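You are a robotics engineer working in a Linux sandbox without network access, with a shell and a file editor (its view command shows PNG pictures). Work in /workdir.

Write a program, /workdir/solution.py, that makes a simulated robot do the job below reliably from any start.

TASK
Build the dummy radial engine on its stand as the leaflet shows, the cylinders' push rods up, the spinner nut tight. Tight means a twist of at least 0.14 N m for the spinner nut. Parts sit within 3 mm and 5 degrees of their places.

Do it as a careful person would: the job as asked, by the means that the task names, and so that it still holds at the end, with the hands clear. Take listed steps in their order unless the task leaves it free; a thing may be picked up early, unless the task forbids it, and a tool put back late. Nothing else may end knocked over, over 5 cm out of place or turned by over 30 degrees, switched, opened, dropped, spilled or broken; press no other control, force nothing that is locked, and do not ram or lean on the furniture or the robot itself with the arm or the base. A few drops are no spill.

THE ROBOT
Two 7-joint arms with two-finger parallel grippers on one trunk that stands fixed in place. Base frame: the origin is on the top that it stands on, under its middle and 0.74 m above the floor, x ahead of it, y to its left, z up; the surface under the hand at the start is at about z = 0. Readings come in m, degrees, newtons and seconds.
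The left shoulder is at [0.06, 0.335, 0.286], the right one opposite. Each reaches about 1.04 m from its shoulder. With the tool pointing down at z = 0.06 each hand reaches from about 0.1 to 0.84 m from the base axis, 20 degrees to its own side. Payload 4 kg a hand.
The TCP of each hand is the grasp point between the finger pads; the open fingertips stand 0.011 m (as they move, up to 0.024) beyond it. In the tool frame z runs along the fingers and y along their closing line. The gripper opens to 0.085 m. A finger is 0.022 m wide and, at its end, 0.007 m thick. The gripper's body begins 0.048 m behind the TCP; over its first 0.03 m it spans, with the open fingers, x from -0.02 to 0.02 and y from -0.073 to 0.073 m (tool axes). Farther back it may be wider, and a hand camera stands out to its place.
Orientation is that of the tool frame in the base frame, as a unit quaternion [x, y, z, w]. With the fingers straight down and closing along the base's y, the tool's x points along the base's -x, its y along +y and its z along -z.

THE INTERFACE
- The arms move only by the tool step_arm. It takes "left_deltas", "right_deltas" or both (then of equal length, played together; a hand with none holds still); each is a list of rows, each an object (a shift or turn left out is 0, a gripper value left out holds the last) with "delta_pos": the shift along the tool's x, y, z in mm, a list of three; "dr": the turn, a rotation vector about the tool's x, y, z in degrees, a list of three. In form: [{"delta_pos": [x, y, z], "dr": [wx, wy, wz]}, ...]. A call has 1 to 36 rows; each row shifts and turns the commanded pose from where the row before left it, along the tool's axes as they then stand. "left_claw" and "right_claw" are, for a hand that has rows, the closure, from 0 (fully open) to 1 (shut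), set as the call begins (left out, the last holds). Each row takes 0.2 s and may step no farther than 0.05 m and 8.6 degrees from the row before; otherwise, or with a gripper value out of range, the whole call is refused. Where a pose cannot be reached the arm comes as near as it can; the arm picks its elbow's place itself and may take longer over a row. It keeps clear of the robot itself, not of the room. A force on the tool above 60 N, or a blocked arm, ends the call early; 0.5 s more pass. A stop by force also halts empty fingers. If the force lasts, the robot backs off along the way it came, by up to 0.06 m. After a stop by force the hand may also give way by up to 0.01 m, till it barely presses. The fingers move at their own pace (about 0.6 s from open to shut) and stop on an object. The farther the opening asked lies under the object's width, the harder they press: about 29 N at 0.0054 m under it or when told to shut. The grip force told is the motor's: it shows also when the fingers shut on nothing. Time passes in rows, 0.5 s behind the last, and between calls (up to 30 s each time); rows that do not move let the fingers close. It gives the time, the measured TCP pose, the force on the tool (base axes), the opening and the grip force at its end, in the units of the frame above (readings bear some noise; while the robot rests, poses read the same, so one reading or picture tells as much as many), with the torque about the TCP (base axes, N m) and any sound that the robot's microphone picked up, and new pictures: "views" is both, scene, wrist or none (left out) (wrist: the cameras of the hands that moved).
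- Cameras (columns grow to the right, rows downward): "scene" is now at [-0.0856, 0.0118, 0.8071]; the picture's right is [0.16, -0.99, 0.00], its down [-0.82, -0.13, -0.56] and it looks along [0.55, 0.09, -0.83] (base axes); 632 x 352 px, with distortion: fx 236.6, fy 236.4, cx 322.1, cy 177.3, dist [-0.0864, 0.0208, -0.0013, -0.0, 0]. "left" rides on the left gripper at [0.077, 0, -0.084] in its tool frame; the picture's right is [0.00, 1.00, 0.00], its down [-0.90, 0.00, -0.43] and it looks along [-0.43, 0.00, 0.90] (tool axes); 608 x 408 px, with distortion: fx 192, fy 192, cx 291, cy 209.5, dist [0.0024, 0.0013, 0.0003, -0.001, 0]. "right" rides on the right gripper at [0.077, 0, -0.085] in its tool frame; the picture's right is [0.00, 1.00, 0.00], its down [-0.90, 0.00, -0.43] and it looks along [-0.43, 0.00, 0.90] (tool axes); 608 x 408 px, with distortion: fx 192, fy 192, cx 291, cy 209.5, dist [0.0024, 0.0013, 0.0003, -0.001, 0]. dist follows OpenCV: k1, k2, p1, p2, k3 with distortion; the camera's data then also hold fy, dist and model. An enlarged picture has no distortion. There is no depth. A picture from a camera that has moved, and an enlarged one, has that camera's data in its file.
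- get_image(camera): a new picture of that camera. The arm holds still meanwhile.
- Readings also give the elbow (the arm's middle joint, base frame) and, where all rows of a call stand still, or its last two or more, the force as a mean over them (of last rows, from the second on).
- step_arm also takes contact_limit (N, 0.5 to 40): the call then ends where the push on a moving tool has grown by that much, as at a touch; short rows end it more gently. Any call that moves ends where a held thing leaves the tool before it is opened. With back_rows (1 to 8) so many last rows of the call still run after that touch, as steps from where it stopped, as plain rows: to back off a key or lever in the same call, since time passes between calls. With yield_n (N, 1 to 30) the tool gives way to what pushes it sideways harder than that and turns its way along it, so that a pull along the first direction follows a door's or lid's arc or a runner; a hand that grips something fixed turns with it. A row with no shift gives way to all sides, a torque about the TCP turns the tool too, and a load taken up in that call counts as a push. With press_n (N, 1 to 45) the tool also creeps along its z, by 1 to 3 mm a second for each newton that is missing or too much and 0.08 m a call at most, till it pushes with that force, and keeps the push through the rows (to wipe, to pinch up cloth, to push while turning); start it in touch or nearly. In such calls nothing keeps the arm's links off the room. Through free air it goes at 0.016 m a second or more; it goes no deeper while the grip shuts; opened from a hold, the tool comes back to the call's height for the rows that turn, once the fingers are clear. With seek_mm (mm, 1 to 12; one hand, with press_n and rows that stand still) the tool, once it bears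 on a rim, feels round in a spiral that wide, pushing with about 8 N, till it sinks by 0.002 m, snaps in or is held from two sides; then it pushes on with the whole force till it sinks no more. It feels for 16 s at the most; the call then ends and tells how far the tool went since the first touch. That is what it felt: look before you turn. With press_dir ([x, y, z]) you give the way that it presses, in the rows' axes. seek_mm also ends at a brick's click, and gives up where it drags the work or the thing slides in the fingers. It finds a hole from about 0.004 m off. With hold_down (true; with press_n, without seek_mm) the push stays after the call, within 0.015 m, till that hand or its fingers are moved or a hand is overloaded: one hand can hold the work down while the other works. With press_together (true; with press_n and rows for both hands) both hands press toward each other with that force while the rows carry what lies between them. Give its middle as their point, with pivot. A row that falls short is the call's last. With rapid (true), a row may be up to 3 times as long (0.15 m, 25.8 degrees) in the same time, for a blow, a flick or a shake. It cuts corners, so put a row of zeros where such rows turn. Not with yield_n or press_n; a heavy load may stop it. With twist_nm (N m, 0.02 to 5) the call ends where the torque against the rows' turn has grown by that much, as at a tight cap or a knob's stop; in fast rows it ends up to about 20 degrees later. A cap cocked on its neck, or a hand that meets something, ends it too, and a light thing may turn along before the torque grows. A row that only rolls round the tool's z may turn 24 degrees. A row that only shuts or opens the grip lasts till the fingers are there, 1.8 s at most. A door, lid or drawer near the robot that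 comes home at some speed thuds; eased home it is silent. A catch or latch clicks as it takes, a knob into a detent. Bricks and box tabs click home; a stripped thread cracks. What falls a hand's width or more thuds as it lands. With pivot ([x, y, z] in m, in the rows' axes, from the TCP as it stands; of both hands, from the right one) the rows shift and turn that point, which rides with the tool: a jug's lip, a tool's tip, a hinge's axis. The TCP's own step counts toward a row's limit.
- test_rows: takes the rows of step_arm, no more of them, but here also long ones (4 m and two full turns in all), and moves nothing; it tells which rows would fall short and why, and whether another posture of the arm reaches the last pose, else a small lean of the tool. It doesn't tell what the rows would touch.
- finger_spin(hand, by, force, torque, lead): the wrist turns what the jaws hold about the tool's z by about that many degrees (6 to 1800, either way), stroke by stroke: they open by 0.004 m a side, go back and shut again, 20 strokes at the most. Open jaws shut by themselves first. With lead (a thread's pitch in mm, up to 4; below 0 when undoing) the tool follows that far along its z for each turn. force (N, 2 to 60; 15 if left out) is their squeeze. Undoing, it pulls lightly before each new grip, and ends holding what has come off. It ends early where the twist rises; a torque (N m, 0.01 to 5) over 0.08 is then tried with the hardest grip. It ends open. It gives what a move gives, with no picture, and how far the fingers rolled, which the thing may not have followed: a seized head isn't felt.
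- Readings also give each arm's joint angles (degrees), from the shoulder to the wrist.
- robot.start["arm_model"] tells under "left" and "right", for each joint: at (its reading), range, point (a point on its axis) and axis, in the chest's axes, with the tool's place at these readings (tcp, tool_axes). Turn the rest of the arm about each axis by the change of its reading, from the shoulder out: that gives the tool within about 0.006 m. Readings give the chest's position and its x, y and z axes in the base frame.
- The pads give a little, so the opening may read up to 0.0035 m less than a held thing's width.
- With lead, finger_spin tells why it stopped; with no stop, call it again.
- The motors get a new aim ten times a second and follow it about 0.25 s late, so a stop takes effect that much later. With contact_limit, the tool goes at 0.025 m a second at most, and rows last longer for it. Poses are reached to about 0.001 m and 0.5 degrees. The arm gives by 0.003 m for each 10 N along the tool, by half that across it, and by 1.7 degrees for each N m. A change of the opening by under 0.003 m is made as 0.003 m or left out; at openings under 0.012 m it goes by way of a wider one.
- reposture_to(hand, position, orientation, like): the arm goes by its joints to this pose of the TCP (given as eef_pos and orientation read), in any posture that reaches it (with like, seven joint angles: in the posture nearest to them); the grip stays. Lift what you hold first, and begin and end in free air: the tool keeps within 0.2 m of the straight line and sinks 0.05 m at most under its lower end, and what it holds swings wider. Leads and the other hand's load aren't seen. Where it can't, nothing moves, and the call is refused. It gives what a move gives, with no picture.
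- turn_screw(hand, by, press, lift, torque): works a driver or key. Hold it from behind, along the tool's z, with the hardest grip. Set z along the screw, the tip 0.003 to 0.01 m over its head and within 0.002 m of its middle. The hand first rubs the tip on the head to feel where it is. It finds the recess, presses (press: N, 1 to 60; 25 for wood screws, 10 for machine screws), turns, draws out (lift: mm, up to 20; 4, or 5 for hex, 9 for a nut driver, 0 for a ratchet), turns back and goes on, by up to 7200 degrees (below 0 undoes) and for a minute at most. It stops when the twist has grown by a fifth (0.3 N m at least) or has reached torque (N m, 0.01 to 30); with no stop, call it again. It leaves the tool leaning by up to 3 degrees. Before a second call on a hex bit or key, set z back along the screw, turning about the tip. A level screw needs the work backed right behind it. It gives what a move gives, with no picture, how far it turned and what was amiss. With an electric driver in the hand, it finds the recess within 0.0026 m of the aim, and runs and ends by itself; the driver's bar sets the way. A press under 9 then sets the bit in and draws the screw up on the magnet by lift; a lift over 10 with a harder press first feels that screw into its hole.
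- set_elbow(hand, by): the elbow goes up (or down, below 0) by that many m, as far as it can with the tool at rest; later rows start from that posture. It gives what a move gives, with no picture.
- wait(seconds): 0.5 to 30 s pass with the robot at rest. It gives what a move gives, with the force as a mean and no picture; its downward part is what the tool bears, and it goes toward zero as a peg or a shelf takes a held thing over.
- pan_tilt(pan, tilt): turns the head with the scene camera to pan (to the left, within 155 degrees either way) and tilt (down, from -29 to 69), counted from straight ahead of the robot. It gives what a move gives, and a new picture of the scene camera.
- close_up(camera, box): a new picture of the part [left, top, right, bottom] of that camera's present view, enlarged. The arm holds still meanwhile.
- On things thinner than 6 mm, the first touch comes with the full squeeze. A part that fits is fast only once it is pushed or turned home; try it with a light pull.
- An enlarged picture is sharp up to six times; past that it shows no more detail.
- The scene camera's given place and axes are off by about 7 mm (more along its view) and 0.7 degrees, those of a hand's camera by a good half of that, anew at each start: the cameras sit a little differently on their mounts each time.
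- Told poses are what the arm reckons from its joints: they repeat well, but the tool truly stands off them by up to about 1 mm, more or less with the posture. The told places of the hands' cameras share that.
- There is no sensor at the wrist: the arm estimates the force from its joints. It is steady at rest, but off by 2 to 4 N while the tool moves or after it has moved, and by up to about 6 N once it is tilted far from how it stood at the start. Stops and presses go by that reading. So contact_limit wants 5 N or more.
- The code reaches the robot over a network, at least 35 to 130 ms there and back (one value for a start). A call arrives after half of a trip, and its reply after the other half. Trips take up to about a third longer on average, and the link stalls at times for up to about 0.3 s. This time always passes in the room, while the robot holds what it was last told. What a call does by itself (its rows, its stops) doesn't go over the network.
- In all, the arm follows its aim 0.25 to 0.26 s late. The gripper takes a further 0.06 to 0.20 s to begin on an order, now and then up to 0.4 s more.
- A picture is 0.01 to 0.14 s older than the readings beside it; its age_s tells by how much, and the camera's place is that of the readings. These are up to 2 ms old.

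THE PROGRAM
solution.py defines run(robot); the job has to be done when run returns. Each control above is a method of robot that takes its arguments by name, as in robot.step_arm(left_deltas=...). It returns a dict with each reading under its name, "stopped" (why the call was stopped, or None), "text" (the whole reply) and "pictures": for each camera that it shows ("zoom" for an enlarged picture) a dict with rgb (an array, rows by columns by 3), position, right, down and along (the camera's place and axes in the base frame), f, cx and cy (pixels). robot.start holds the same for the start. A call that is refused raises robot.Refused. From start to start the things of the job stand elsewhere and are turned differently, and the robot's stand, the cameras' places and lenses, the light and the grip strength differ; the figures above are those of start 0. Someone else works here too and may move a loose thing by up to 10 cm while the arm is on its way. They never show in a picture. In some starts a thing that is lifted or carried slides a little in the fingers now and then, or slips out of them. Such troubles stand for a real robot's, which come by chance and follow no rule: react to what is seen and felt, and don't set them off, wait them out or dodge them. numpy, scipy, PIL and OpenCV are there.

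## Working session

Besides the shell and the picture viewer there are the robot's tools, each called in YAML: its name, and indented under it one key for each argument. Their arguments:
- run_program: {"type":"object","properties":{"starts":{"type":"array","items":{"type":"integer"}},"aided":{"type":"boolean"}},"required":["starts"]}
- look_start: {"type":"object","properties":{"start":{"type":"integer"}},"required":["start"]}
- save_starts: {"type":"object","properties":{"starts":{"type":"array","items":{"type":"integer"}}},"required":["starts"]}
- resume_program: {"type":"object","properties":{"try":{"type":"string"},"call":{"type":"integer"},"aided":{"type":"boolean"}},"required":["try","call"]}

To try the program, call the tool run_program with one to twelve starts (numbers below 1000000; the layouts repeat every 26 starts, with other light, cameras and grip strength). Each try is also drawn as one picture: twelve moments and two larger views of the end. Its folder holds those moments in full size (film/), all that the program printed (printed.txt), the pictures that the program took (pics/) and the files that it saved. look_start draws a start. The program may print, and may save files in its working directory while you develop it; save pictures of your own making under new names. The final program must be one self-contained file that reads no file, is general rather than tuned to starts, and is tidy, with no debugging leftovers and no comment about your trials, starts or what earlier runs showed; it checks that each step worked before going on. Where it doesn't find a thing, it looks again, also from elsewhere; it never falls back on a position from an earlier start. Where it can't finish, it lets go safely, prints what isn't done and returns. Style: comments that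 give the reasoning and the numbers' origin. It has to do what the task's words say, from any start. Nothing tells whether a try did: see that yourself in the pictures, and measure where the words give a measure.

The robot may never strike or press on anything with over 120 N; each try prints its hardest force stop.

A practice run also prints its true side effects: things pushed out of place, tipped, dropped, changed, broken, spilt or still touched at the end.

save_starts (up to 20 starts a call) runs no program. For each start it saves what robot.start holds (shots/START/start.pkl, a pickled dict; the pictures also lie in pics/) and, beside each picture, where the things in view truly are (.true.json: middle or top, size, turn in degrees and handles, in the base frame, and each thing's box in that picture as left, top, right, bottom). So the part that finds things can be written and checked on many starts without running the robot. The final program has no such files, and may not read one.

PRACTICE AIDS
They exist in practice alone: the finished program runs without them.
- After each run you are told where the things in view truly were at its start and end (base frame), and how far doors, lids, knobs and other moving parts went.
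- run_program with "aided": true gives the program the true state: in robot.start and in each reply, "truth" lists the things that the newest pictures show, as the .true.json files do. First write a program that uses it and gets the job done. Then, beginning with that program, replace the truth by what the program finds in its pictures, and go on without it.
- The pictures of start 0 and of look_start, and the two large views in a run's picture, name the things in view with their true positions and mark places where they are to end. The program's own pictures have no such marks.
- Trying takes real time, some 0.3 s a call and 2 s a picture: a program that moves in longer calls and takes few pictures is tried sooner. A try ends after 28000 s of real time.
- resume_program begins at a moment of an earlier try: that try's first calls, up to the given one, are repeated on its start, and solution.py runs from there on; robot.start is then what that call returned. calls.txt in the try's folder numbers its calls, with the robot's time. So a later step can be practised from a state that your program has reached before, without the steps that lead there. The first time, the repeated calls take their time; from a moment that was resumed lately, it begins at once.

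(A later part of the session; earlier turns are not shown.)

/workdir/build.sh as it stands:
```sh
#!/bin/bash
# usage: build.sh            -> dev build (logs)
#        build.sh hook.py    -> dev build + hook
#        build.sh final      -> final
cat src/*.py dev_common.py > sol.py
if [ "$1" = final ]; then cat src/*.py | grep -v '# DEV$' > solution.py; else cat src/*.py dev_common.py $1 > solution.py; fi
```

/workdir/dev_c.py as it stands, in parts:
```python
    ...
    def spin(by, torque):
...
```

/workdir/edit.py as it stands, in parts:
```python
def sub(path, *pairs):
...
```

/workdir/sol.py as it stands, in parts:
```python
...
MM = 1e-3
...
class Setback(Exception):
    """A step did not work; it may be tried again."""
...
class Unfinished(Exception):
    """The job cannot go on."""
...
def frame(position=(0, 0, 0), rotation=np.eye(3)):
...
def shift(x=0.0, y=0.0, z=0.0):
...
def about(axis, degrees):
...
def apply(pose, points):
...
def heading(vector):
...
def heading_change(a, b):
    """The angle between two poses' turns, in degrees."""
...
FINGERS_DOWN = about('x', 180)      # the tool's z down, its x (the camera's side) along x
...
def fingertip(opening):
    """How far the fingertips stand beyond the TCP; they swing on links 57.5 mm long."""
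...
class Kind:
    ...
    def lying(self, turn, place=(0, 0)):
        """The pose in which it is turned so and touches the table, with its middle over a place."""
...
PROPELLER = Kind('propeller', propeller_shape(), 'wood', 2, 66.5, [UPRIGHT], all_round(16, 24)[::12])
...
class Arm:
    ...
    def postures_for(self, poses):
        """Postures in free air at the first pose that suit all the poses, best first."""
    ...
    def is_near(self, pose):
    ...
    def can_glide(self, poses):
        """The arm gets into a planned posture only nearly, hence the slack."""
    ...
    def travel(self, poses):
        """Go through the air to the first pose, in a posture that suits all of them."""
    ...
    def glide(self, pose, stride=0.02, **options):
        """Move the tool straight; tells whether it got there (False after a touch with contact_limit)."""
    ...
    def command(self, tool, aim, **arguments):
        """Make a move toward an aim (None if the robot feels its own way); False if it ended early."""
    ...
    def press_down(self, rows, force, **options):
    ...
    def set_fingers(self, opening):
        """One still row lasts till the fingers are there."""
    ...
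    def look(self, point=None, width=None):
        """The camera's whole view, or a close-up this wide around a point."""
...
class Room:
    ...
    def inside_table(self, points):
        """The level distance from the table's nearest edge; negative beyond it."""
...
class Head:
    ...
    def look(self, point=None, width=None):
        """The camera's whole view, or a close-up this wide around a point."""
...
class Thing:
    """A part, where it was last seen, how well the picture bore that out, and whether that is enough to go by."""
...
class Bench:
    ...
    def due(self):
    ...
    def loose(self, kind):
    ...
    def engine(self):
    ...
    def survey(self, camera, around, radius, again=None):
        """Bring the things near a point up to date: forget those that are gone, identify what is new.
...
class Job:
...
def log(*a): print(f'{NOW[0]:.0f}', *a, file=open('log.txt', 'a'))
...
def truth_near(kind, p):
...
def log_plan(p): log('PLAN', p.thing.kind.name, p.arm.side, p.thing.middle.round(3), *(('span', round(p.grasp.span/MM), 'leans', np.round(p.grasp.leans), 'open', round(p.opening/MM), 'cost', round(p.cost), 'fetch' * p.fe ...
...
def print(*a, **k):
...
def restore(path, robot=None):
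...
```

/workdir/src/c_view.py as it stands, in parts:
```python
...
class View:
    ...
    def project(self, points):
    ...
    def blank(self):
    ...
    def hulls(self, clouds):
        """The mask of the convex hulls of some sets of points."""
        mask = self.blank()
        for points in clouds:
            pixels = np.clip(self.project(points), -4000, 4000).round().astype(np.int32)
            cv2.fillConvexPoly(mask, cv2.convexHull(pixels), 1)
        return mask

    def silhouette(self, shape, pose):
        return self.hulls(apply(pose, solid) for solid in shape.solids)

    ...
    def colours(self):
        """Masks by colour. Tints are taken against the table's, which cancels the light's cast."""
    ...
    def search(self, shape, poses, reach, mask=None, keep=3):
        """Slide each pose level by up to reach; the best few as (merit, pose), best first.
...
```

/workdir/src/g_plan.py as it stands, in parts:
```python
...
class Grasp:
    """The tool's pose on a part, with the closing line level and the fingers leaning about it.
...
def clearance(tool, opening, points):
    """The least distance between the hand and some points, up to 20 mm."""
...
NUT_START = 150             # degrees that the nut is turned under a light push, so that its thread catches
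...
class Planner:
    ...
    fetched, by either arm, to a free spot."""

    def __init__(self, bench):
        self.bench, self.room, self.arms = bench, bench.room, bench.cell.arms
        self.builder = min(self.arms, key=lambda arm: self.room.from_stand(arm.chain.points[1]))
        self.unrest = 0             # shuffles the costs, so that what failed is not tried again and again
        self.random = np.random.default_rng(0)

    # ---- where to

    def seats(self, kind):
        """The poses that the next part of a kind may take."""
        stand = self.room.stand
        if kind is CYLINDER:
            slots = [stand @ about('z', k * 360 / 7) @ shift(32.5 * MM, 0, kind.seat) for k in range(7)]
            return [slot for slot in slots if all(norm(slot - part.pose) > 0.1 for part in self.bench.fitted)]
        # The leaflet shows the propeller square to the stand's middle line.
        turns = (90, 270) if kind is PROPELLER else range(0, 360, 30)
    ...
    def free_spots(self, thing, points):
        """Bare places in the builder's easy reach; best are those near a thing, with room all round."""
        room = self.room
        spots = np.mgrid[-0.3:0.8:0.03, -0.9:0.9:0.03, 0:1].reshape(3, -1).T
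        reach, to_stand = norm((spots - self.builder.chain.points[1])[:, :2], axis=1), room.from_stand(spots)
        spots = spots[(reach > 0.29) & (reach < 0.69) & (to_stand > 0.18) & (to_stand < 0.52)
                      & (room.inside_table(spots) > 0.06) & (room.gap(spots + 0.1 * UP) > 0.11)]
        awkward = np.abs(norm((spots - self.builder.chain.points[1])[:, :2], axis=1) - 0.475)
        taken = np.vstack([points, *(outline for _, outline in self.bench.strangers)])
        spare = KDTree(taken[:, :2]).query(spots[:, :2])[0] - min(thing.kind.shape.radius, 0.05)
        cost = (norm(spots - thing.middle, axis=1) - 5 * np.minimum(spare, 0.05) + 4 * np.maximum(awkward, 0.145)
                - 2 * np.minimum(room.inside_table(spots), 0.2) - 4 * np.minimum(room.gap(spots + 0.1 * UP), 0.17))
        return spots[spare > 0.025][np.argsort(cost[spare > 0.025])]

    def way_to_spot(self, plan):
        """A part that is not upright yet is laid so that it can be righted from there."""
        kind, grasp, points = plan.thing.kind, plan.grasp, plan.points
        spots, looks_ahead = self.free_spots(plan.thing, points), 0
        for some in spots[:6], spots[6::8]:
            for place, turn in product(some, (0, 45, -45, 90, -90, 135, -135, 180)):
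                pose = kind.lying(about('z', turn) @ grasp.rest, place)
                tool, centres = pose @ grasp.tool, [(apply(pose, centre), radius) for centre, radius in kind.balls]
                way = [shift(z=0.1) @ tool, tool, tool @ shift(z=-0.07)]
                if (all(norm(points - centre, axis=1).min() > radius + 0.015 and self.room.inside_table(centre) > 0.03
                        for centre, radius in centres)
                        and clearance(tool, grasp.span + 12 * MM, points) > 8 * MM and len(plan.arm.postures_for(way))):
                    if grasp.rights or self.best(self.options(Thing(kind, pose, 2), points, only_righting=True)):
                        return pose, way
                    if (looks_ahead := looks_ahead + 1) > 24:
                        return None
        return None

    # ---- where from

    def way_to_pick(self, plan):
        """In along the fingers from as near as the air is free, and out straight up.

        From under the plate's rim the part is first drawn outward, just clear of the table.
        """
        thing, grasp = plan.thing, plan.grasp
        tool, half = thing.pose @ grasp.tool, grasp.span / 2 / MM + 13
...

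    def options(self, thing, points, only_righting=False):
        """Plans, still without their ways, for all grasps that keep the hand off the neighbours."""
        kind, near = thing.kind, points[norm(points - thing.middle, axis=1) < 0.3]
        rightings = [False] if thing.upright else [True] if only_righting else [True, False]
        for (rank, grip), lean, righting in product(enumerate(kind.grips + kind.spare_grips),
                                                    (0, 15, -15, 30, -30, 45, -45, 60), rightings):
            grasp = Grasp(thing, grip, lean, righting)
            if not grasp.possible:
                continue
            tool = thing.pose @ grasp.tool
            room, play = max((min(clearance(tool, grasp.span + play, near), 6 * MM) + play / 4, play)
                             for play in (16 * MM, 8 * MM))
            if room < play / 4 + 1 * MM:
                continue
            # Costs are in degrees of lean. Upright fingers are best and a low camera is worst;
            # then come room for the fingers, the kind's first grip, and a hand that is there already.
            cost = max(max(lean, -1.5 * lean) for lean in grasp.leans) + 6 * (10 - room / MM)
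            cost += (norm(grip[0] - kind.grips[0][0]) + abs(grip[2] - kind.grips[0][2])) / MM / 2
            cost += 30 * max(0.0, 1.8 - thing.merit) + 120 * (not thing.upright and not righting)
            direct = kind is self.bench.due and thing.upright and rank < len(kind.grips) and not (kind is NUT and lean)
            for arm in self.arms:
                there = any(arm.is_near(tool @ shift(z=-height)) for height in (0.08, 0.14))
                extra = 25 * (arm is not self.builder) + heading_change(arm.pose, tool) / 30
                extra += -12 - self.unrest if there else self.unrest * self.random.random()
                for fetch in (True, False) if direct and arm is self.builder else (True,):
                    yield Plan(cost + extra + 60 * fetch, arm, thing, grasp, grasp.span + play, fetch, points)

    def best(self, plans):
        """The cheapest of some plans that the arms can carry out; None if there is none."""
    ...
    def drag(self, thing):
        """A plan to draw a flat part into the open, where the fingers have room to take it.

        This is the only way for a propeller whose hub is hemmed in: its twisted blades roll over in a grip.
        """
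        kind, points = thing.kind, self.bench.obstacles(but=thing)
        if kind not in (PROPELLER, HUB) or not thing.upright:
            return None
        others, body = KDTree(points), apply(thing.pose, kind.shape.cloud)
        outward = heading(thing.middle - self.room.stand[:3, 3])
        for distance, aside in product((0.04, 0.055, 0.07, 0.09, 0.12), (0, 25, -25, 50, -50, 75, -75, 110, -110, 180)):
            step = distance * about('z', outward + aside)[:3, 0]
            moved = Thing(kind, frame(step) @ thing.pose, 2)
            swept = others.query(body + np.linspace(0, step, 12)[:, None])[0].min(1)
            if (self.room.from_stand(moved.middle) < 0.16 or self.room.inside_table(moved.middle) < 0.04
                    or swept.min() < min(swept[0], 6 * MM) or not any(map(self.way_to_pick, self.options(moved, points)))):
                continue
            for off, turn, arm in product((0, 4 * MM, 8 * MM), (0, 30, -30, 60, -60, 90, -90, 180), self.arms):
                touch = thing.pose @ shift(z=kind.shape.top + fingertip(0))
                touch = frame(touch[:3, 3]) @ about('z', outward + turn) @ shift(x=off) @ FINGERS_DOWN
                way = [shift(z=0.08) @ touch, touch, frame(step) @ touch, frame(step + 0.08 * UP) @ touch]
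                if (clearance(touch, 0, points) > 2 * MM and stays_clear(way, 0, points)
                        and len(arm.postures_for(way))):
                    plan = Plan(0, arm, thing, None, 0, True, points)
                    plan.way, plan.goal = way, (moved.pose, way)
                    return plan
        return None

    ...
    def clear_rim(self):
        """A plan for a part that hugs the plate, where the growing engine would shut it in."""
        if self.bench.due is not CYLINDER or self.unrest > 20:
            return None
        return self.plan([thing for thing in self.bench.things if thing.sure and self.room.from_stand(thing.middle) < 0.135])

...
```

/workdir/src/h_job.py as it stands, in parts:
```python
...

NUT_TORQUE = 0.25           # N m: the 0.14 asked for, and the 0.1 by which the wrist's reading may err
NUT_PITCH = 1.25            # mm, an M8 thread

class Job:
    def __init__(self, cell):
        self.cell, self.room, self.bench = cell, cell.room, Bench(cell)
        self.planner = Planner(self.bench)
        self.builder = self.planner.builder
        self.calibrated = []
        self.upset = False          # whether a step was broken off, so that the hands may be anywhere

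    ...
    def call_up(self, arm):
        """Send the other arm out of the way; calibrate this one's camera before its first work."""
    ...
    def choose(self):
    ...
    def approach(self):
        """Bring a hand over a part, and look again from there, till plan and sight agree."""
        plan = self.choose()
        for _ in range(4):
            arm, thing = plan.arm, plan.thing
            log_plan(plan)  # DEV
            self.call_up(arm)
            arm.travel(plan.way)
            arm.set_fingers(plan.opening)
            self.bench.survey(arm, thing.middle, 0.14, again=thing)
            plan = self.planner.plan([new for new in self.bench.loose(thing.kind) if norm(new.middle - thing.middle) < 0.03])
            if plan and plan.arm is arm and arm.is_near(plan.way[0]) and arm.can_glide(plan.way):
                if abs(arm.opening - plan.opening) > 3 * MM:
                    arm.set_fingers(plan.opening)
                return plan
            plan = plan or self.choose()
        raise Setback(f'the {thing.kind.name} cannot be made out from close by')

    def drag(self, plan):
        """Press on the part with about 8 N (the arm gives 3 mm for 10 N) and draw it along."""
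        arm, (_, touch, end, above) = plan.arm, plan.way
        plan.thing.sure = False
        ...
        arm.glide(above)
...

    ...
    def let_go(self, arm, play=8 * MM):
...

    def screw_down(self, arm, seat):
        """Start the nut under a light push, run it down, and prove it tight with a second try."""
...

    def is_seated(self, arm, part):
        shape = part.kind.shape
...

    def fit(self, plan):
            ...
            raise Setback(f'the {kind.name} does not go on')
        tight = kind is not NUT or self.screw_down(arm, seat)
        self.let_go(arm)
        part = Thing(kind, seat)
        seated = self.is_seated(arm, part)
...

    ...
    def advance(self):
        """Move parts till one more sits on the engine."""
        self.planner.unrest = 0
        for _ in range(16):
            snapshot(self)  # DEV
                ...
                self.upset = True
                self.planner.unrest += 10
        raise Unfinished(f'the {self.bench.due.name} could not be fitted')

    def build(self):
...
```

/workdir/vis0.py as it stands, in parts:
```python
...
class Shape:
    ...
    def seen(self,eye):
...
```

View /workdir/tmp/m.png

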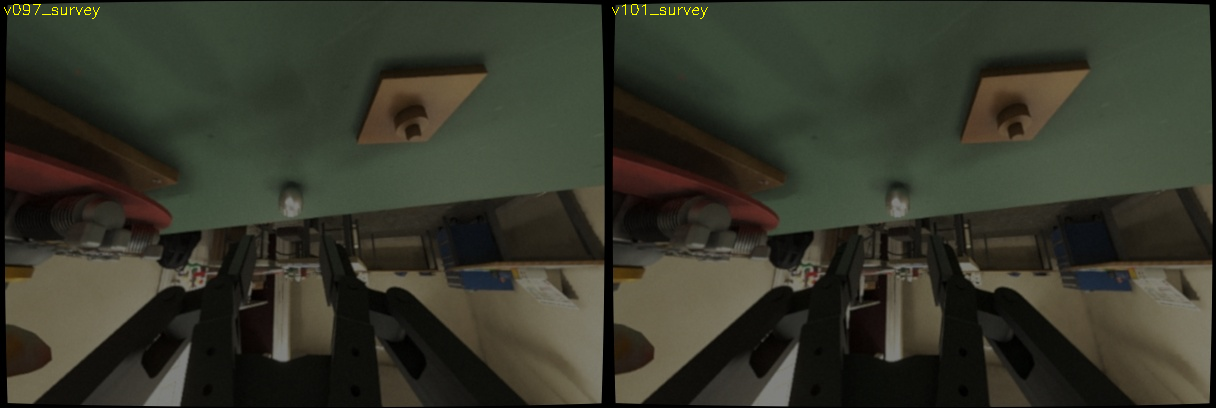

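```bash
cd /workdir && for s in 3 8 54 45 4; do echo == $s; grep -B5 -A4 "fingers missed" runs/028_start$s/log.txt | grep -E "found|shut|PLAN|missed|gone" | cut -c1-175; done; echo; grep -B12 "cannot be made" runs/028_start7/log.txt | cut -c1-170
```

```text
== 3
250 PLAN cylinder left [0.702 0.116 0.015] span 26 leans [-0.] open 42 cost 0  
256 found 50 cylinder yaw 22 up 1.00 m 2.52 [0.702 0.116 0.015] [('cyl', 3.57), ('cyl', 3.22), ('spi', 2.05)] truth finned c d=[0.3 0.7 0.4] yaw 23.0 tilt 0
262 shut z=29.1 off=[[-0.36  0.23 -0.37] [-0.23 -0.04 -0.01]] F=[2.4 1.1 2. ] w=0.0 stop=None
262 PRINT Setback: the fingers missed the cylinder.
271 found 52 cylinder yaw 42 up 1.00 m 2.06 [0.684 0.166 0.015] [('cyl', 2.96), ('spi', 1.84), ('cov', 1.69)] truth finned c d=[-0.5  0.9  0.4] yaw 43.0 tilt 0
271 found 53 None [ 0.967 -0.02   0.012] [] truth long win d=[-0.8 22.9 -5. ] yaw 180.0 tilt 0
271 PLAN cylinder left [0.684 0.166 0.015] span 26 leans [0.] open 42 cost 5  
== 8
216 PLAN cylinder left [0.638 0.244 0.015] span 26 leans [0.] open 42 cost 2  
229 found 31 cylinder yaw -155 up 1.00 m 2.50 [0.638 0.245 0.015] [('cyl', 3.55), ('cyl', 2.92), ('spi', 2.1)] truth finned c d=[ 1.6 -0.5  0.4] yaw -155.0 tilt 0
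235 shut z=29.2 off=[[ 0.67 -0.22 -0.4 ] [-0.11 -0.02 -0.03]] F=[-0.3 -1.6  0.3] w=0.0 stop=None
235 PRINT Setback: the fingers missed the cylinder.
247 found 34 cylinder yaw -151 up 1.00 m 2.14 [0.596 0.203 0.015] [('cyl', 3.04), ('spi', 2.07), ('dri', 1.89)] truth finned c d=[ 0.6 -0.6  0.4] yaw -152.0 tilt 0
247 PLAN cylinder left [0.743 0.198 0.015] span 26 leans [-0.] open 42 cost 2  
== 54
107 PLAN cylinder left [0.368 0.108 0.015] span 63 leans [15.] open 79 cost 99 fetch drawn
113 found 31 cylinder yaw 107 up 1.00 m 2.37 [0.368 0.108 0.015] [('cyl', 3.42), ('cyl', 3.08), ('spi', 1.85)] truth finned c d=[-0.3 -0.1  0.4] yaw 108.0 tilt 0
119 shut z=26.5 off=[[-0.17 -0.23 -1.31] [0.1  0.13 0.14]] F=[-0.8 -2.1  4.8] w=0.0 stop=None
119 PRINT Setback: the fingers missed the cylinder.
127 found 33 cylinder yaw 151 up 1.00 m 1.89 [0.299 0.086 0.015] [('cyl', 2.79), ('cyl', 2.43), ('cyl', 2.42)] truth finned c d=[-0.6 -0.3  0.4] yaw 151.0 tilt 0
127 PLAN cylinder left [ 0.191 -0.056  0.015] span 26 leans [0.] open 42 cost 1  
== 45
712 PLAN ignition ring right [ 0.797 -0.097  0.005] span 46 leans [15.] open 62 cost 15  
717 found 91 ignition ring yaw 0 up 1.00 m 2.77 [ 0.794 -0.095  0.005] [('ign', 3.82), ('ign', 3.48)] truth ignition d=[-0.1  0.7  0. ] yaw -177.0 tilt 0
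723 shut z=25.6 off=[[-0.16 -0.07  0.34] [-0.05 -0.15 -0.04]] F=[-1.2 -0.3  0.3] w=0.0 stop=None
723 PRINT Setback: the fingers missed the ignition ring.
730 found 93 ignition ring yaw 0 up 1.00 m 2.62 [ 0.856 -0.137  0.005] [('ign', 3.52)] truth ignition d=[-0.8  0.6  0. ] yaw 177.0 tilt 0
730 PLAN ignition ring right [ 0.856 -0.137  0.005] span 46 leans [30.] open 62 cost 32  
== 4
522 PLAN cover left [0.172 0.132 0.015] span 30 leans [15.] open 46 cost 16  
528 found 75 cover yaw 0 up 1.00 m 2.51 [0.172 0.132 0.015] [('cov', 3.56), ('cov', 3.21), ('spi', 1.22)] truth crankcas d=[0.5 0.5 0. ] yaw 40.0 tilt 0
534 shut z=43.3 off=[[-0.45 -0.32 -0.68] [0.07 0.09 0.07]] F=[-0.1  1.2 -0.3] w=0.0 stop=None
534 PRINT Setback: the fingers missed the cover.
542 found 77 cover yaw -0 up 1.00 m 2.40 [0.113 0.14  0.015] [('cov', 3.3), ('spi', 1.13), ('spi', 1.13)] truth crankcas d=[0.5 1.  0. ] yaw 44.0 tilt 0
542 PLAN cover left [0.113 0.14  0.015] span 30 leans [15.] open 46 cost 19  

165 survey 28 1
165 found 29 propeller yaw -97 up 1.00 m 2.10 [0.291 0.17  0.006] [('pro', 3.12), ('pro', 2.71), ('cyl', 1.64)] truth wooden p d=[-0.4  1.2 -0. ] yaw -96.0 tilt 0
165 PLAN propeller right [0.291 0.17  0.006] DRAG [-0.052 -0.017]
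235 calibrated right [0.95, 0.94, 0.9, 0.88, 0.94, 0.95, 0.89, 0.91, 0.84, 0.88, 0.82, 0.83] [ 0.51 -0.71  0.  ] [ 76.94   0.04 -85.34] [[ 0.17  5.01 -3.04] [ 0.06 -0.35 
249 survey 30 1
249 found 31 propeller yaw -97 up 1.00 m 1.96 [0.29  0.171 0.006] [('pro', 2.98), ('pro', 2.63), ('cyl', 1.61)] truth wooden p d=[-1.4  1.7 -0. ] yaw -96.0 tilt 0
249 PLAN propeller left [0.29  0.171 0.006] DRAG [-0.052 -0.017]
266 survey 32 1
266 found 33 propeller yaw -96 up 1.00 m 2.06 [0.29  0.17  0.006] [('pro', 3.1), ('pro', 2.75), ('cyl', 1.66)] truth wooden p d=[-1.   0.5 -0. ] yaw -96.0 tilt 0
266 PLAN propeller right [0.29  0.17  0.006] DRAG [-0.052 -0.017]
286 survey 34 1
286 found 35 propeller yaw -97 up 1.00 m 1.95 [0.289 0.17  0.006] [('pro', 2.97), ('pro', 2.62), ('cyl', 1.6)] truth wooden p d=[-1.9  0.8 -0. ] yaw -96.0 tilt 0
286 PRINT Setback: the propeller cannot be made out from close by.
```

```bash
cd /workdir && python - <<'E'
from edit import sub
sub('c_view.py',
("""        \"\"\"The mask of the convex hulls of some""", """    def silhouette"""),
'''        """The mask of the convex hulls of some sets of points, cut off 10 mm in front of the camera."""
        mask = self.blank()
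        for points in clouds:
            depth = apply(inv(self.pose), points)[:, 2] - 0.01
            front, rear = depth > 0, depth <= 0
            share = depth[front, None, None] / (depth[front, None, None] - depth[rear, None])
            cuts = points[front, None] + share * (points[rear] - points[front, None])
            if front.any():
                pixels = self.project(np.vstack([points[front], cuts.reshape(-1, 3)]))
                cv2.fillConvexPoly(mask, cv2.convexHull(np.clip(pixels, -30000, 30000).round().astype(np.int32)), 1)
        return mask

''')
sub('g_plan.py',
("""        self.unrest = 0 """, """
    # ---- where to"""),
"""        self.failed = []            # plans that have failed since the last part was fitted
""",
("""    def way_to_spot(self, plan):""", """    # ---- where from"""),
'''    def is_handy(self, thing, points):
        """Whether the builder could take a part with upright fingers or, if it is not upright, a hand could right it."""
        if not thing.upright:
            return self.best(self.options(thing, points, only_righting=True)) is not None
        tools = (thing.pose @ Grasp(thing, grip, 0, False).tool for grip in thing.kind.grips[::3])
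        return any(len(self.builder.postures_for([shift(z=0.08) @ tool, tool])) for tool in tools)

    def way_to_spot(self, plan):
        kind, grasp, points = plan.thing.kind, plan.grasp, plan.points
        spots, looks_ahead = self.free_spots(plan.thing, points), 0
        for some in spots[:6], spots[6::8]:
            for place, turn in product(some, (0, 45, -45, 90, -90, 135, -135, 180)):
                pose = kind.lying(about('z', turn) @ grasp.rest, place)
                tool, centres = pose @ grasp.tool, [(apply(pose, centre), radius) for centre, radius in kind.balls]
                way = [shift(z=0.1) @ tool, tool, tool @ shift(z=-0.07)]
                if (all(norm(points - centre, axis=1).min() > radius + 0.015 and self.room.inside_table(centre) > 0.03
                        for centre, radius in centres)
                        and clearance(tool, grasp.span + 12 * MM, points) > 8 * MM and len(plan.arm.postures_for(way))):
                    if self.is_handy(Thing(kind, pose, 2), points):
                        return pose, way
                    if (looks_ahead := looks_ahead + 1) > 24 and not grasp.rights:
                        return None
        return None

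''',
"""        return spots[spare > 0.025][np.argsort(cost[spare > 0.025])]
""","""        good = (spare > 0.025) & (norm(spots - thing.middle, axis=1) > 0.04 * thing.upright)
        return spots[good][np.argsort(cost[good])]
""",
"""    def options(self, thing, points, only_righting=False):
""",'''    def reluctance(self, arm, tool):
        """The cost of calling the second arm, of moving the hand, and of trying again what has failed."""
        failures = sum(plan.arm is arm and norm((plan.way[1] - tool)[:3, 3]) < 0.03
                       and heading_change(plan.way[1], tool) < 40 for plan in self.failed)
        there = any(arm.is_near(tool @ shift(z=-height)) for height in (0.08, 0.14))
        moving = 12 + 25 * (arm is not self.builder) + heading_change(arm.pose, tool) / 30
        return 25 * failures + moving * (not there)

    def options(self, thing, points, only_righting=False):
''',
"""            # then come room for the fingers, the kind's first grip, and a hand that is there already.
""","""            # then come room for the fingers, the kind's first grip, and a part that is plainly seen.
""",
("""                there = any(arm.is_near(tool @ shift(z=-height)) for height in (0.08, 0.14))
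                extra = 25""", """                for fetch in"""),
"""                extra = self.reluctance(arm, tool)
""",
("""            for off, turn, arm in product((0, 4 * MM""", """                way = [shift(z=0.08) @ touch, touch"""),
"""            top = frame(apply(thing.pose, [0, 0, kind.shape.top + fingertip(0)]))
            touches = [(arm, top @ about('z', outward + turn) @ shift(x=off) @ FINGERS_DOWN, off)
                       for arm, off, turn in product(self.arms, (0, 4 * MM, 8 * MM), (0, 30, -30, 60, -60, 90, -90, 180))]
            for arm, touch, _ in sorted(touches, key=lambda item: self.reluctance(*item[:2]) + item[2] / MM):
""",
"""self.unrest > 20:""", """len(self.failed) > 5:""")
sub('h_job.py',
("""NUT_TORQUE = 0.25""", """NUT_PITCH"""),
"""TIGHT = 0.14                # N m
""",
"""        self.upset = False          # whether""", """        self.plan = None            # the one being carried out
        self.upset = False          # whether""",
("""        plan = self.choose()
        for _ in range(4):""", """    def drag(self, plan):"""),
"""        plan = self.choose()
        for _ in range(5):
            self.plan, arm, thing = plan, plan.arm, plan.thing
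            log_plan(plan)  # DEV
            self.call_up(arm)
            arm.travel(plan.way)
            arm.set_fingers(plan.opening)
            self.bench.survey(arm, thing.middle, 0.14, again=thing)
            plan = self.planner.plan([new for new in self.bench.loose(thing.kind) if norm(new.middle - thing.middle) < 0.03])
            if not (plan and plan.arm is arm and arm.is_near(plan.way[0])):
                self.planner.failed.append(self.plan)
                plan = plan or self.choose()
            elif arm.can_glide(plan.way):
                if abs(arm.opening - plan.opening) > 3 * MM:
                    arm.set_fingers(plan.opening)
                return plan
        raise Setback(f'the {thing.kind.name} cannot be made out from close by')

""",
("""    def screw_down(self, arm, seat):""", """    def is_seated"""),
'''    def spin(self, arm, degrees, torque, **options):
        """Turn the nut on; tells whether the twist rose to the torque."""
        arm.command('finger_spin', None, hand=arm.side, by=degrees, force=15, torque=torque, **options)
        stop = self.cell.reading['stopped']
        log('spin', torque, stop, self.cell.reading.get('fingers rolled'))  # DEV
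        if stop and 'twist' not in stop:
            raise Unfinished(f'the nut cannot be turned: {stop}')
        return stop is not None

    def screw_down(self, arm):
        """Start the nut under a light push, run it down, tighten it, and prove that it bears the twist.

        A weak grip slides round it at about 0.2 N m, so only the tightening asks for that much.
        """
        for _ in range(NUT_START // 50):
            arm.press_down([{'dr': [0, 0, 10]}] * 5, 5)
        arm.load = None
        for _ in range(6):
            if self.spin(arm, 1080, TIGHT, lead=NUT_PITCH):
                self.spin(arm, 45, TIGHT + 0.08)
                if self.spin(arm, 30, TIGHT + 0.02) and abs(self.cell.reading['fingers rolled']) < 15:
                    return True
        return False

    def square_up(self, arm, seat, grasp):
        """The round hub may turn in the fingers as it goes on. Then it is taken again and turned back."""
        poses = [seat @ about('z', turn) for turn in range(-60, 61)]
        for _ in range(4):
            view = arm.look()
            view.screens += self.bench.engine()
            found = view.search(PROPELLER.shape, poses, 0, view.colours['wood'], keep=1)
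            turn = heading((inv(seat) @ found[0][1])[:3, 0]) if found else 0
            log('square', turn, found[0][0], truth_near(PROPELLER, seat[:3, 3]))  # DEV
            if abs(turn) < 1.5:
                return
            tool = seat @ about('z', turn) @ grasp.tool
            arm.glide(tool @ shift(z=-0.03))
            arm.glide(tool, contact_limit=7)
            arm.set_fingers(0)
            arm.glide(seat @ grasp.tool, contact_limit=15)
            self.let_go(arm)

''',
"""self.screw_down(arm, seat)
        self.let_go(arm)
""","""self.screw_down(arm)
        self.let_go(arm)
        if kind is PROPELLER:
            self.square_up(arm, seat, plan.grasp)
""",
"""        self.planner.unrest = 0
""","""        self.planner.failed = []
""",
"""                self.planner.unrest += 10
""","""                self.planner.failed += [self.plan] * (self.plan is not None)
""")
E
cat > tmp/hr.py <<'E'

def run(robot):
    job = restore(SNAP, robot)
    job.__dict__.setdefault('plan', None); job.planner.__dict__.setdefault('failed', [])
    try:
        for _ in range(min(NSTEPS, 13 - len(job.bench.fitted))): job.advance()
        print('ok')
    except (Setback, Unfinished) as e: print('Not finished', e)
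E
cat > rs.sh <<'E'
#!/bin/bash
# rs.sh RUN call nsteps : build a resume hook
(echo; echo "SNAP='/workdir/runs/$1/s$(printf %03d $2).pkl'; NSTEPS=$3"; cat tmp/hr.py; [ -n "$4" ] && cat $4) > tmp/h.py; ./build.sh tmp/h.py
E
chmod +x rs.sh; ls runs/028_start4/s*.pkl | tail -n 3; ls runs/028_start8/s*.pkl | sed -n 12,20p;  ./rs.sh 028_start4 $(ls runs/028_start4/s*.pkl | tail -n 1 | sed 's/.*s0*\([0-9]*\).pkl/\1/') 3; head -3 tmp/h.py; timeout 550 python t_plan.py 0 2 3 4 7 8 12 18 2>&1 | tail
```

```text
runs/028_start4/s316.pkl
runs/028_start4/s336.pkl
runs/028_start4/s356.pkl
runs/028_start8/s284.pkl
runs/028_start8/s303.pkl
runs/028_start8/s322.pkl
runs/028_start8/s340.pkl
runs/028_start8/s356.pkl
runs/028_start8/s371.pkl
runs/028_start8/s386.pkl
runs/028_start8/s401.pkl
runs/028_start8/s416.pkl

SNAP='/workdir/runs/028_start4/s356.pkl'; NSTEPS=3

0 cyli+0F driv+15 prop+30 spin+0FL spin-30F [23s max 19]
2 cyli+15Fd cyli+0F igni+15 spin-30F [4s max 1]
3 driv+0F DRAGprop[0.05, 0.02]True cyli-15 cyli-30 cove+15 igni+30 wash+15 spin-30F [5s max 1]
4 spin(H)+30FLd DRAGprop[0.0, 0.05]True cyli+15 cyli-15 cove+15 igni-30 driv+30 wash+30 spin+0FL spin+60F [19s max 12]
7 cyli+0F DRAGprop[-0.05, -0.02]True cove+15 igni+45 driv+15 wash+15 spin+0FL spin+60F [5s max 1]
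8 spin(H)-30Fd cyli+15 cyli+15! cove+15 igni+30 wash+30 [5s max 1]
12 driv+0F spin+0FLd cyli+15 cyli-15 cyli-15 cyli-45 cyli+30F cove+15 spin-45F [6s max 1]
18 driv+0F DRAGprop[0.03, 0.05]True cyli+15 cyli-15 cyli+15F wash+15 spin-30F [4s max 1]
```

resume_program:
  try: "runs/028_start4"
  call: 356
  aided: true

```text
start 4: the program ran to its end; ended at 760 s after 50 calls; force stops 0; side effects: none; picture: runs/031_start4/film.png
truly, at the start (base frame, m): finned cylinder middle [0.533, 0.276, 0.015], turned -97.0 degrees; finned cylinder middle [0.674, 0.285, 0.015], turned 154.0 degrees; finned cylinder middle [0.549, 0.076, 0.015], turned -123.0 degrees; finned cylinder middle [0.762, 0.098, 0.015], turned 97.0 degrees; finned cylinder middle [0.78, 0.249, 0.015], turned 30.0 degrees; finned cylinder middle [0.596, 0.31, 0.015], turned -64.0 degrees; finned cylinder middle [0.64, 0.085, 0.015], turned 10.0 degrees; crankcase cover middle [0.172, 0.132, 0.015], turned 40.0 degrees; ignition ring middle [0.069, 0.228, 0.005], turned -107.0 degrees; drive hub middle [0.02, 0.127, 0.006], turned 132.0 degrees; wooden propeller middle [0.359, 0.269, 0.006], turned 166.0 degrees; propeller washer middle [0.198, 0.321, 0.016], turned -159.0 degrees; spinner nut middle [0.289, 0.18, 0.013], turned 144.0 degrees; leaflet middle [0.4, -0.113, 0.133], turned 179.0 degrees; washer peg middle [0.198, 0.321, 0.011], turned -159.0 degrees
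truly, at the end (base frame, m): finned cylinder middle [0.4, 0.099, 0.059], turned -91.0 degrees; finned cylinder middle [0.343, 0.17, 0.059], turned 167.0 degrees; finned cylinder middle [0.355, 0.121, 0.059], turned -141.0 degrees; finned cylinder middle [0.375, 0.21, 0.059], turned 116.0 degrees; finned cylinder middle [0.426, 0.209, 0.059], turned 64.0 degrees; finned cylinder middle [0.445, 0.121, 0.059], turned -38.0 degrees; finned cylinder middle [0.456, 0.17, 0.059], turned 13.0 degrees; crankcase cover middle [0.267, 0.102, 0.015], turned 45.0 degrees; ignition ring middle [0.4, 0.155, 0.049], turned -99.0 degrees; drive hub middle [0.4, 0.157, 0.05], turned 112.0 degrees; wooden propeller middle [0.4, 0.157, 0.075], turned 176.0 degrees; propeller washer middle [0.198, 0.321, 0.016], turned -159.0 degrees; spinner nut middle [0.481, 0.358, 0.012], turned -101.0 degrees; leaflet middle [0.4, -0.113, 0.133], turned 179.0 degrees; washer peg middle [0.198, 0.321, 0.011], turned -159.0 degrees
Not finished the propeller is not home
```

```bash
cd /workdir && grep "PLAN propeller" runs/028_start1/log.txt; ls runs/028_start1/s*.pkl | tail -n 5; awk '$2>440 && $2<460' runs/028_start1/calls.txt | head -8; cat > tmp/x.py <<'E'
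_low = Job.lower_onto_shaft
def low(self, arm, seat):
    r = _low(self, arm, seat)
    if arm.load is PROPELLER: arm.glide(seat @ about('z', 14) @ inv(seat) @ arm.aim)
    return r
Job.lower_onto_shaft = low
E
python - <<'E'
import glob,subprocess
from sol import *
for f in sorted(glob.glob('runs/028_start1/s*.pkl'))[-5:]: print(f, restore(f).bench.due.name)
E
```

```text
447 PLAN propeller left [0.373 0.386 0.006] span 24 leans [0.] open 40 cost 3  
runs/028_start1/s268.pkl
runs/028_start1/s289.pkl
runs/028_start1/s309.pkl
runs/028_start1/s329.pkl
runs/028_start1/s350.pkl
284 442.4 s step_arm
285 443.2 s step_arm
286 444.6 s step_arm
287 446.0 s step_arm
288 446.1 s close_up
289 447.1 s step_arm
290 448.5 s reposture_to
291 449.7 s reposture_to
runs/028_start1/s268.pkl drive hub
runs/028_start1/s289.pkl propeller
runs/028_start1/s309.pkl washer
runs/028_start1/s329.pkl spinner nut
runs/028_start1/s350.pkl spinner nut
```

```bash
cd /workdir && ./rs.sh 028_start1 289 3 tmp/x.py
```

```text
(no output)
```

resume_program:
  try: "runs/028_start1"
  call: 289
  aided: true

```text
start 1: the program ran to its end; ended at 784 s after 99 calls; force stops 0; side effects: none; picture: runs/032_start1/film.png
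truly, at the start (base frame, m): finned cylinder middle [0.883, 0.304, 0.015], turned 37.0 degrees; finned cylinder middle [0.575, 0.292, 0.015], turned -74.0 degrees; finned cylinder middle [0.698, 0.323, 0.015], turned -54.0 degrees; finned cylinder middle [0.77, 0.402, 0.015], turned 164.0 degrees; finned cylinder middle [0.577, 0.134, 0.015], turned -45.0 degrees; finned cylinder middle [0.68, 0.118, 0.015], turned -22.0 degrees; finned cylinder middle [0.822, 0.203, 0.015], turned -54.0 degrees; crankcase cover middle [0.281, 0.233, 0.015], turned -178.0 degrees; ignition ring middle [0.306, 0.113, 0.005], turned -147.0 degrees; drive hub middle [0.117, 0.148, 0.006], turned 49.0 degrees; wooden propeller middle [0.373, 0.386, 0.006], turned 16.0 degrees; propeller washer middle [0.183, 0.305, 0.016], turned 171.0 degrees; spinner nut middle [0.614, 0.405, 0.013], turned -148.0 degrees; leaflet middle [0.474, -0.072, 0.133], turned -173.0 degrees
truly, at the end (base frame, m): finned cylinder middle [0.425, 0.26, 0.059], turned 116.0 degrees; finned cylinder middle [0.405, 0.17, 0.059], turned -141.0 degrees; finned cylinder middle [0.496, 0.171, 0.059], turned -39.0 degrees; finned cylinder middle [0.393, 0.22, 0.059], turned 167.0 degrees; finned cylinder middle [0.45, 0.148, 0.059], turned -90.0 degrees; finned cylinder middle [0.507, 0.22, 0.059], turned 13.0 degrees; finned cylinder middle [0.476, 0.259, 0.059], turned 64.0 degrees; crankcase cover middle [0.45, 0.207, 0.083], turned -178.0 degrees; ignition ring middle [0.45, 0.207, 0.087], turned -147.0 degrees; drive hub middle [0.45, 0.207, 0.104], turned 51.0 degrees; wooden propeller middle [0.45, 0.207, 0.116], turned 0.0 degrees; propeller washer middle [0.45, 0.207, 0.124], turned 173.0 degrees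; spinner nut middle [0.45, 0.207, 0.143], turned 122.0 degrees; leaflet middle [0.474, -0.072, 0.133], turned -173.0 degrees; washer peg middle [0.183, 0.305, 0.011], turned 171.0 degrees
ok
```

```bash
cd /workdir && grep -E "square|FITTED|spin |PRINT|PLAN|depth" runs/032_start1/log.txt | cut -c1-170
```

```text
447 PLAN propeller left [0.373 0.386 0.006] span 24 leans [0.] open 40 cost 15  
470 depth [[-0.51  0.21  0.32] [ 0.15 -0.07 14.2 ]] [-0.8  1.2 -0.6] True
473 square 14.999999999999998 1.3016071319580078 truth wooden p d=[ 0.2 -0.2 -6.5] yaw 15.0 tilt 0
482 square -6.99472210481471e-18 1.3313426971435547 truth wooden p d=[ 0.2 -0.2 -6.5] yaw 0.0 tilt 0
482 FITTED 4 propeller 0.75 [[-0.2  -0.02 -0.03] [-0.21 -0.13 -0.01]] truth wooden p d=[ 0.2 -0.2 -0.5] yaw 0.0 tilt 0
485 PLAN washer left [0.184 0.305 0.016] span 24 leans [30.] open 40 cost 43  
508 depth [[0.15 0.27 4.53] [-0.11  0.07  0.09]] [-0.6 -1.4  1.1] True
511 FITTED 8 washer 0.81 [[0.29 0.02 0.09] [-0.01 -0.02 -0.01]] truth propelle d=[ 0.2 -0.2 -0.5] yaw 173.0 tilt 0
512 PLAN spinner nut left [0.613 0.405 0.013] span 26 leans [-30.  60.] open 42 cost 135 fetch 
556 PLAN spinner nut left [0.63  0.27  0.016] span 26 leans [0.] open 42 cost 14  
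581 depth [[-0.18 -0.2   8.28] [-0.06 -0.16  0.17]] [-1.5 -0.3  1.2] True
659 spin 0.14 None 930.0
731 spin 0.14 None 900.0
757 ! finger_spin the twist at the wrist rose to the torque asked for None []
757 spin 0.14 the twist at the wrist rose to the torque asked for 143.0
769 ! finger_spin the twist at the wrist rose to the torque asked for None []
769 spin 0.22000000000000003 the twist at the wrist rose to the torque asked for 1.0
781 ! finger_spin the twist at the wrist rose to the torque asked for None []
781 spin 0.16 the twist at the wrist rose to the torque asked for 0.0
783 FITTED 15 spinner nut 0.88 [[-0.08  0.12  0.45] [-0.02  0.1   0.02]] truth spinner  d=[ 0.2 -0.2 -1. ] yaw 122.0 tilt 0
784 PRINT ok
```

```bash
cd /workdir && grep -h FITTED runs/0[12]*/log.txt runs/03*/log.txt | grep -o "tilt.*" | sort | uniq -c; grep -A3 "slipped out" runs/02*/log.txt | grep found | sed 's/\[(.*)\]//' | cut -c1-190; ./build.sh
```

```text
    316 tilt 0
      1 tilt 161
      2 tilt 180
      1 tilt 22
      2 tilt 3
runs/020_start7/log.txt-294 found 51 cylinder yaw 111 up -0.00 m 2.07 [0.618 0.105 0.013]  truth finned c d=[ 0.8  0.3 -0.2] yaw 111.0 tilt 90
runs/020_start7/log.txt-756 found 118 spinner nut yaw -68 up -0.16 m 1.69 [0.379 0.277 0.013]  truth spinner  d=[ 2.4 -0.1  0.7] yaw 54.0 tilt 99
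runs/020_start8/log.txt-343 found 55 cylinder yaw 69 up 1.00 m 1.83 [0.523 0.13  0.015]  truth finned c d=[ 1.3 -0.1  0.4] yaw 67.0 tilt 0
runs/028_start4/log.txt-561 found 81 cover yaw 0 up 1.00 m 2.52 [0.26  0.099 0.015]  truth crankcas d=[0.2 0.8 0. ] yaw 40.0 tilt 0
runs/028_start45/log.txt-190 found 34 cylinder yaw -12 up 1.00 m 2.19 [ 0.329 -0.278  0.015]  truth finned c d=[ 0.3 -0.   0.4] yaw -12.0 tilt 0
runs/028_start5/log.txt-130 found 32 drive hub yaw 0 up 1.00 m 2.82 [0.631 0.12  0.006]  truth drive hu d=[ 0.2  1.  -0. ] yaw -7.0 tilt 0
runs/028_start54/log.txt-493 found 87 spinner nut yaw 2 up 0.00 m 2.16 [0.585 0.15  0.013]  truth spinner  d=[ 0.3 -0.2  0. ] yaw -87.0 tilt 90
runs/028_start54/log.txt-527 found 91 spinner nut yaw -111 up -0.00 m 2.08 [0.669 0.179 0.013]  truth spinner  d=[ 0.4  0.2 -0. ] yaw -24.0 tilt 90
runs/028_start8/log.txt-678 found 97 spinner nut yaw -0 up 1.00 m 1.91 [ 0.12  -0.21   0.017]  truth spinner  d=[ 0.1 -1.  -0.5] yaw 56.0 tilt 0
```

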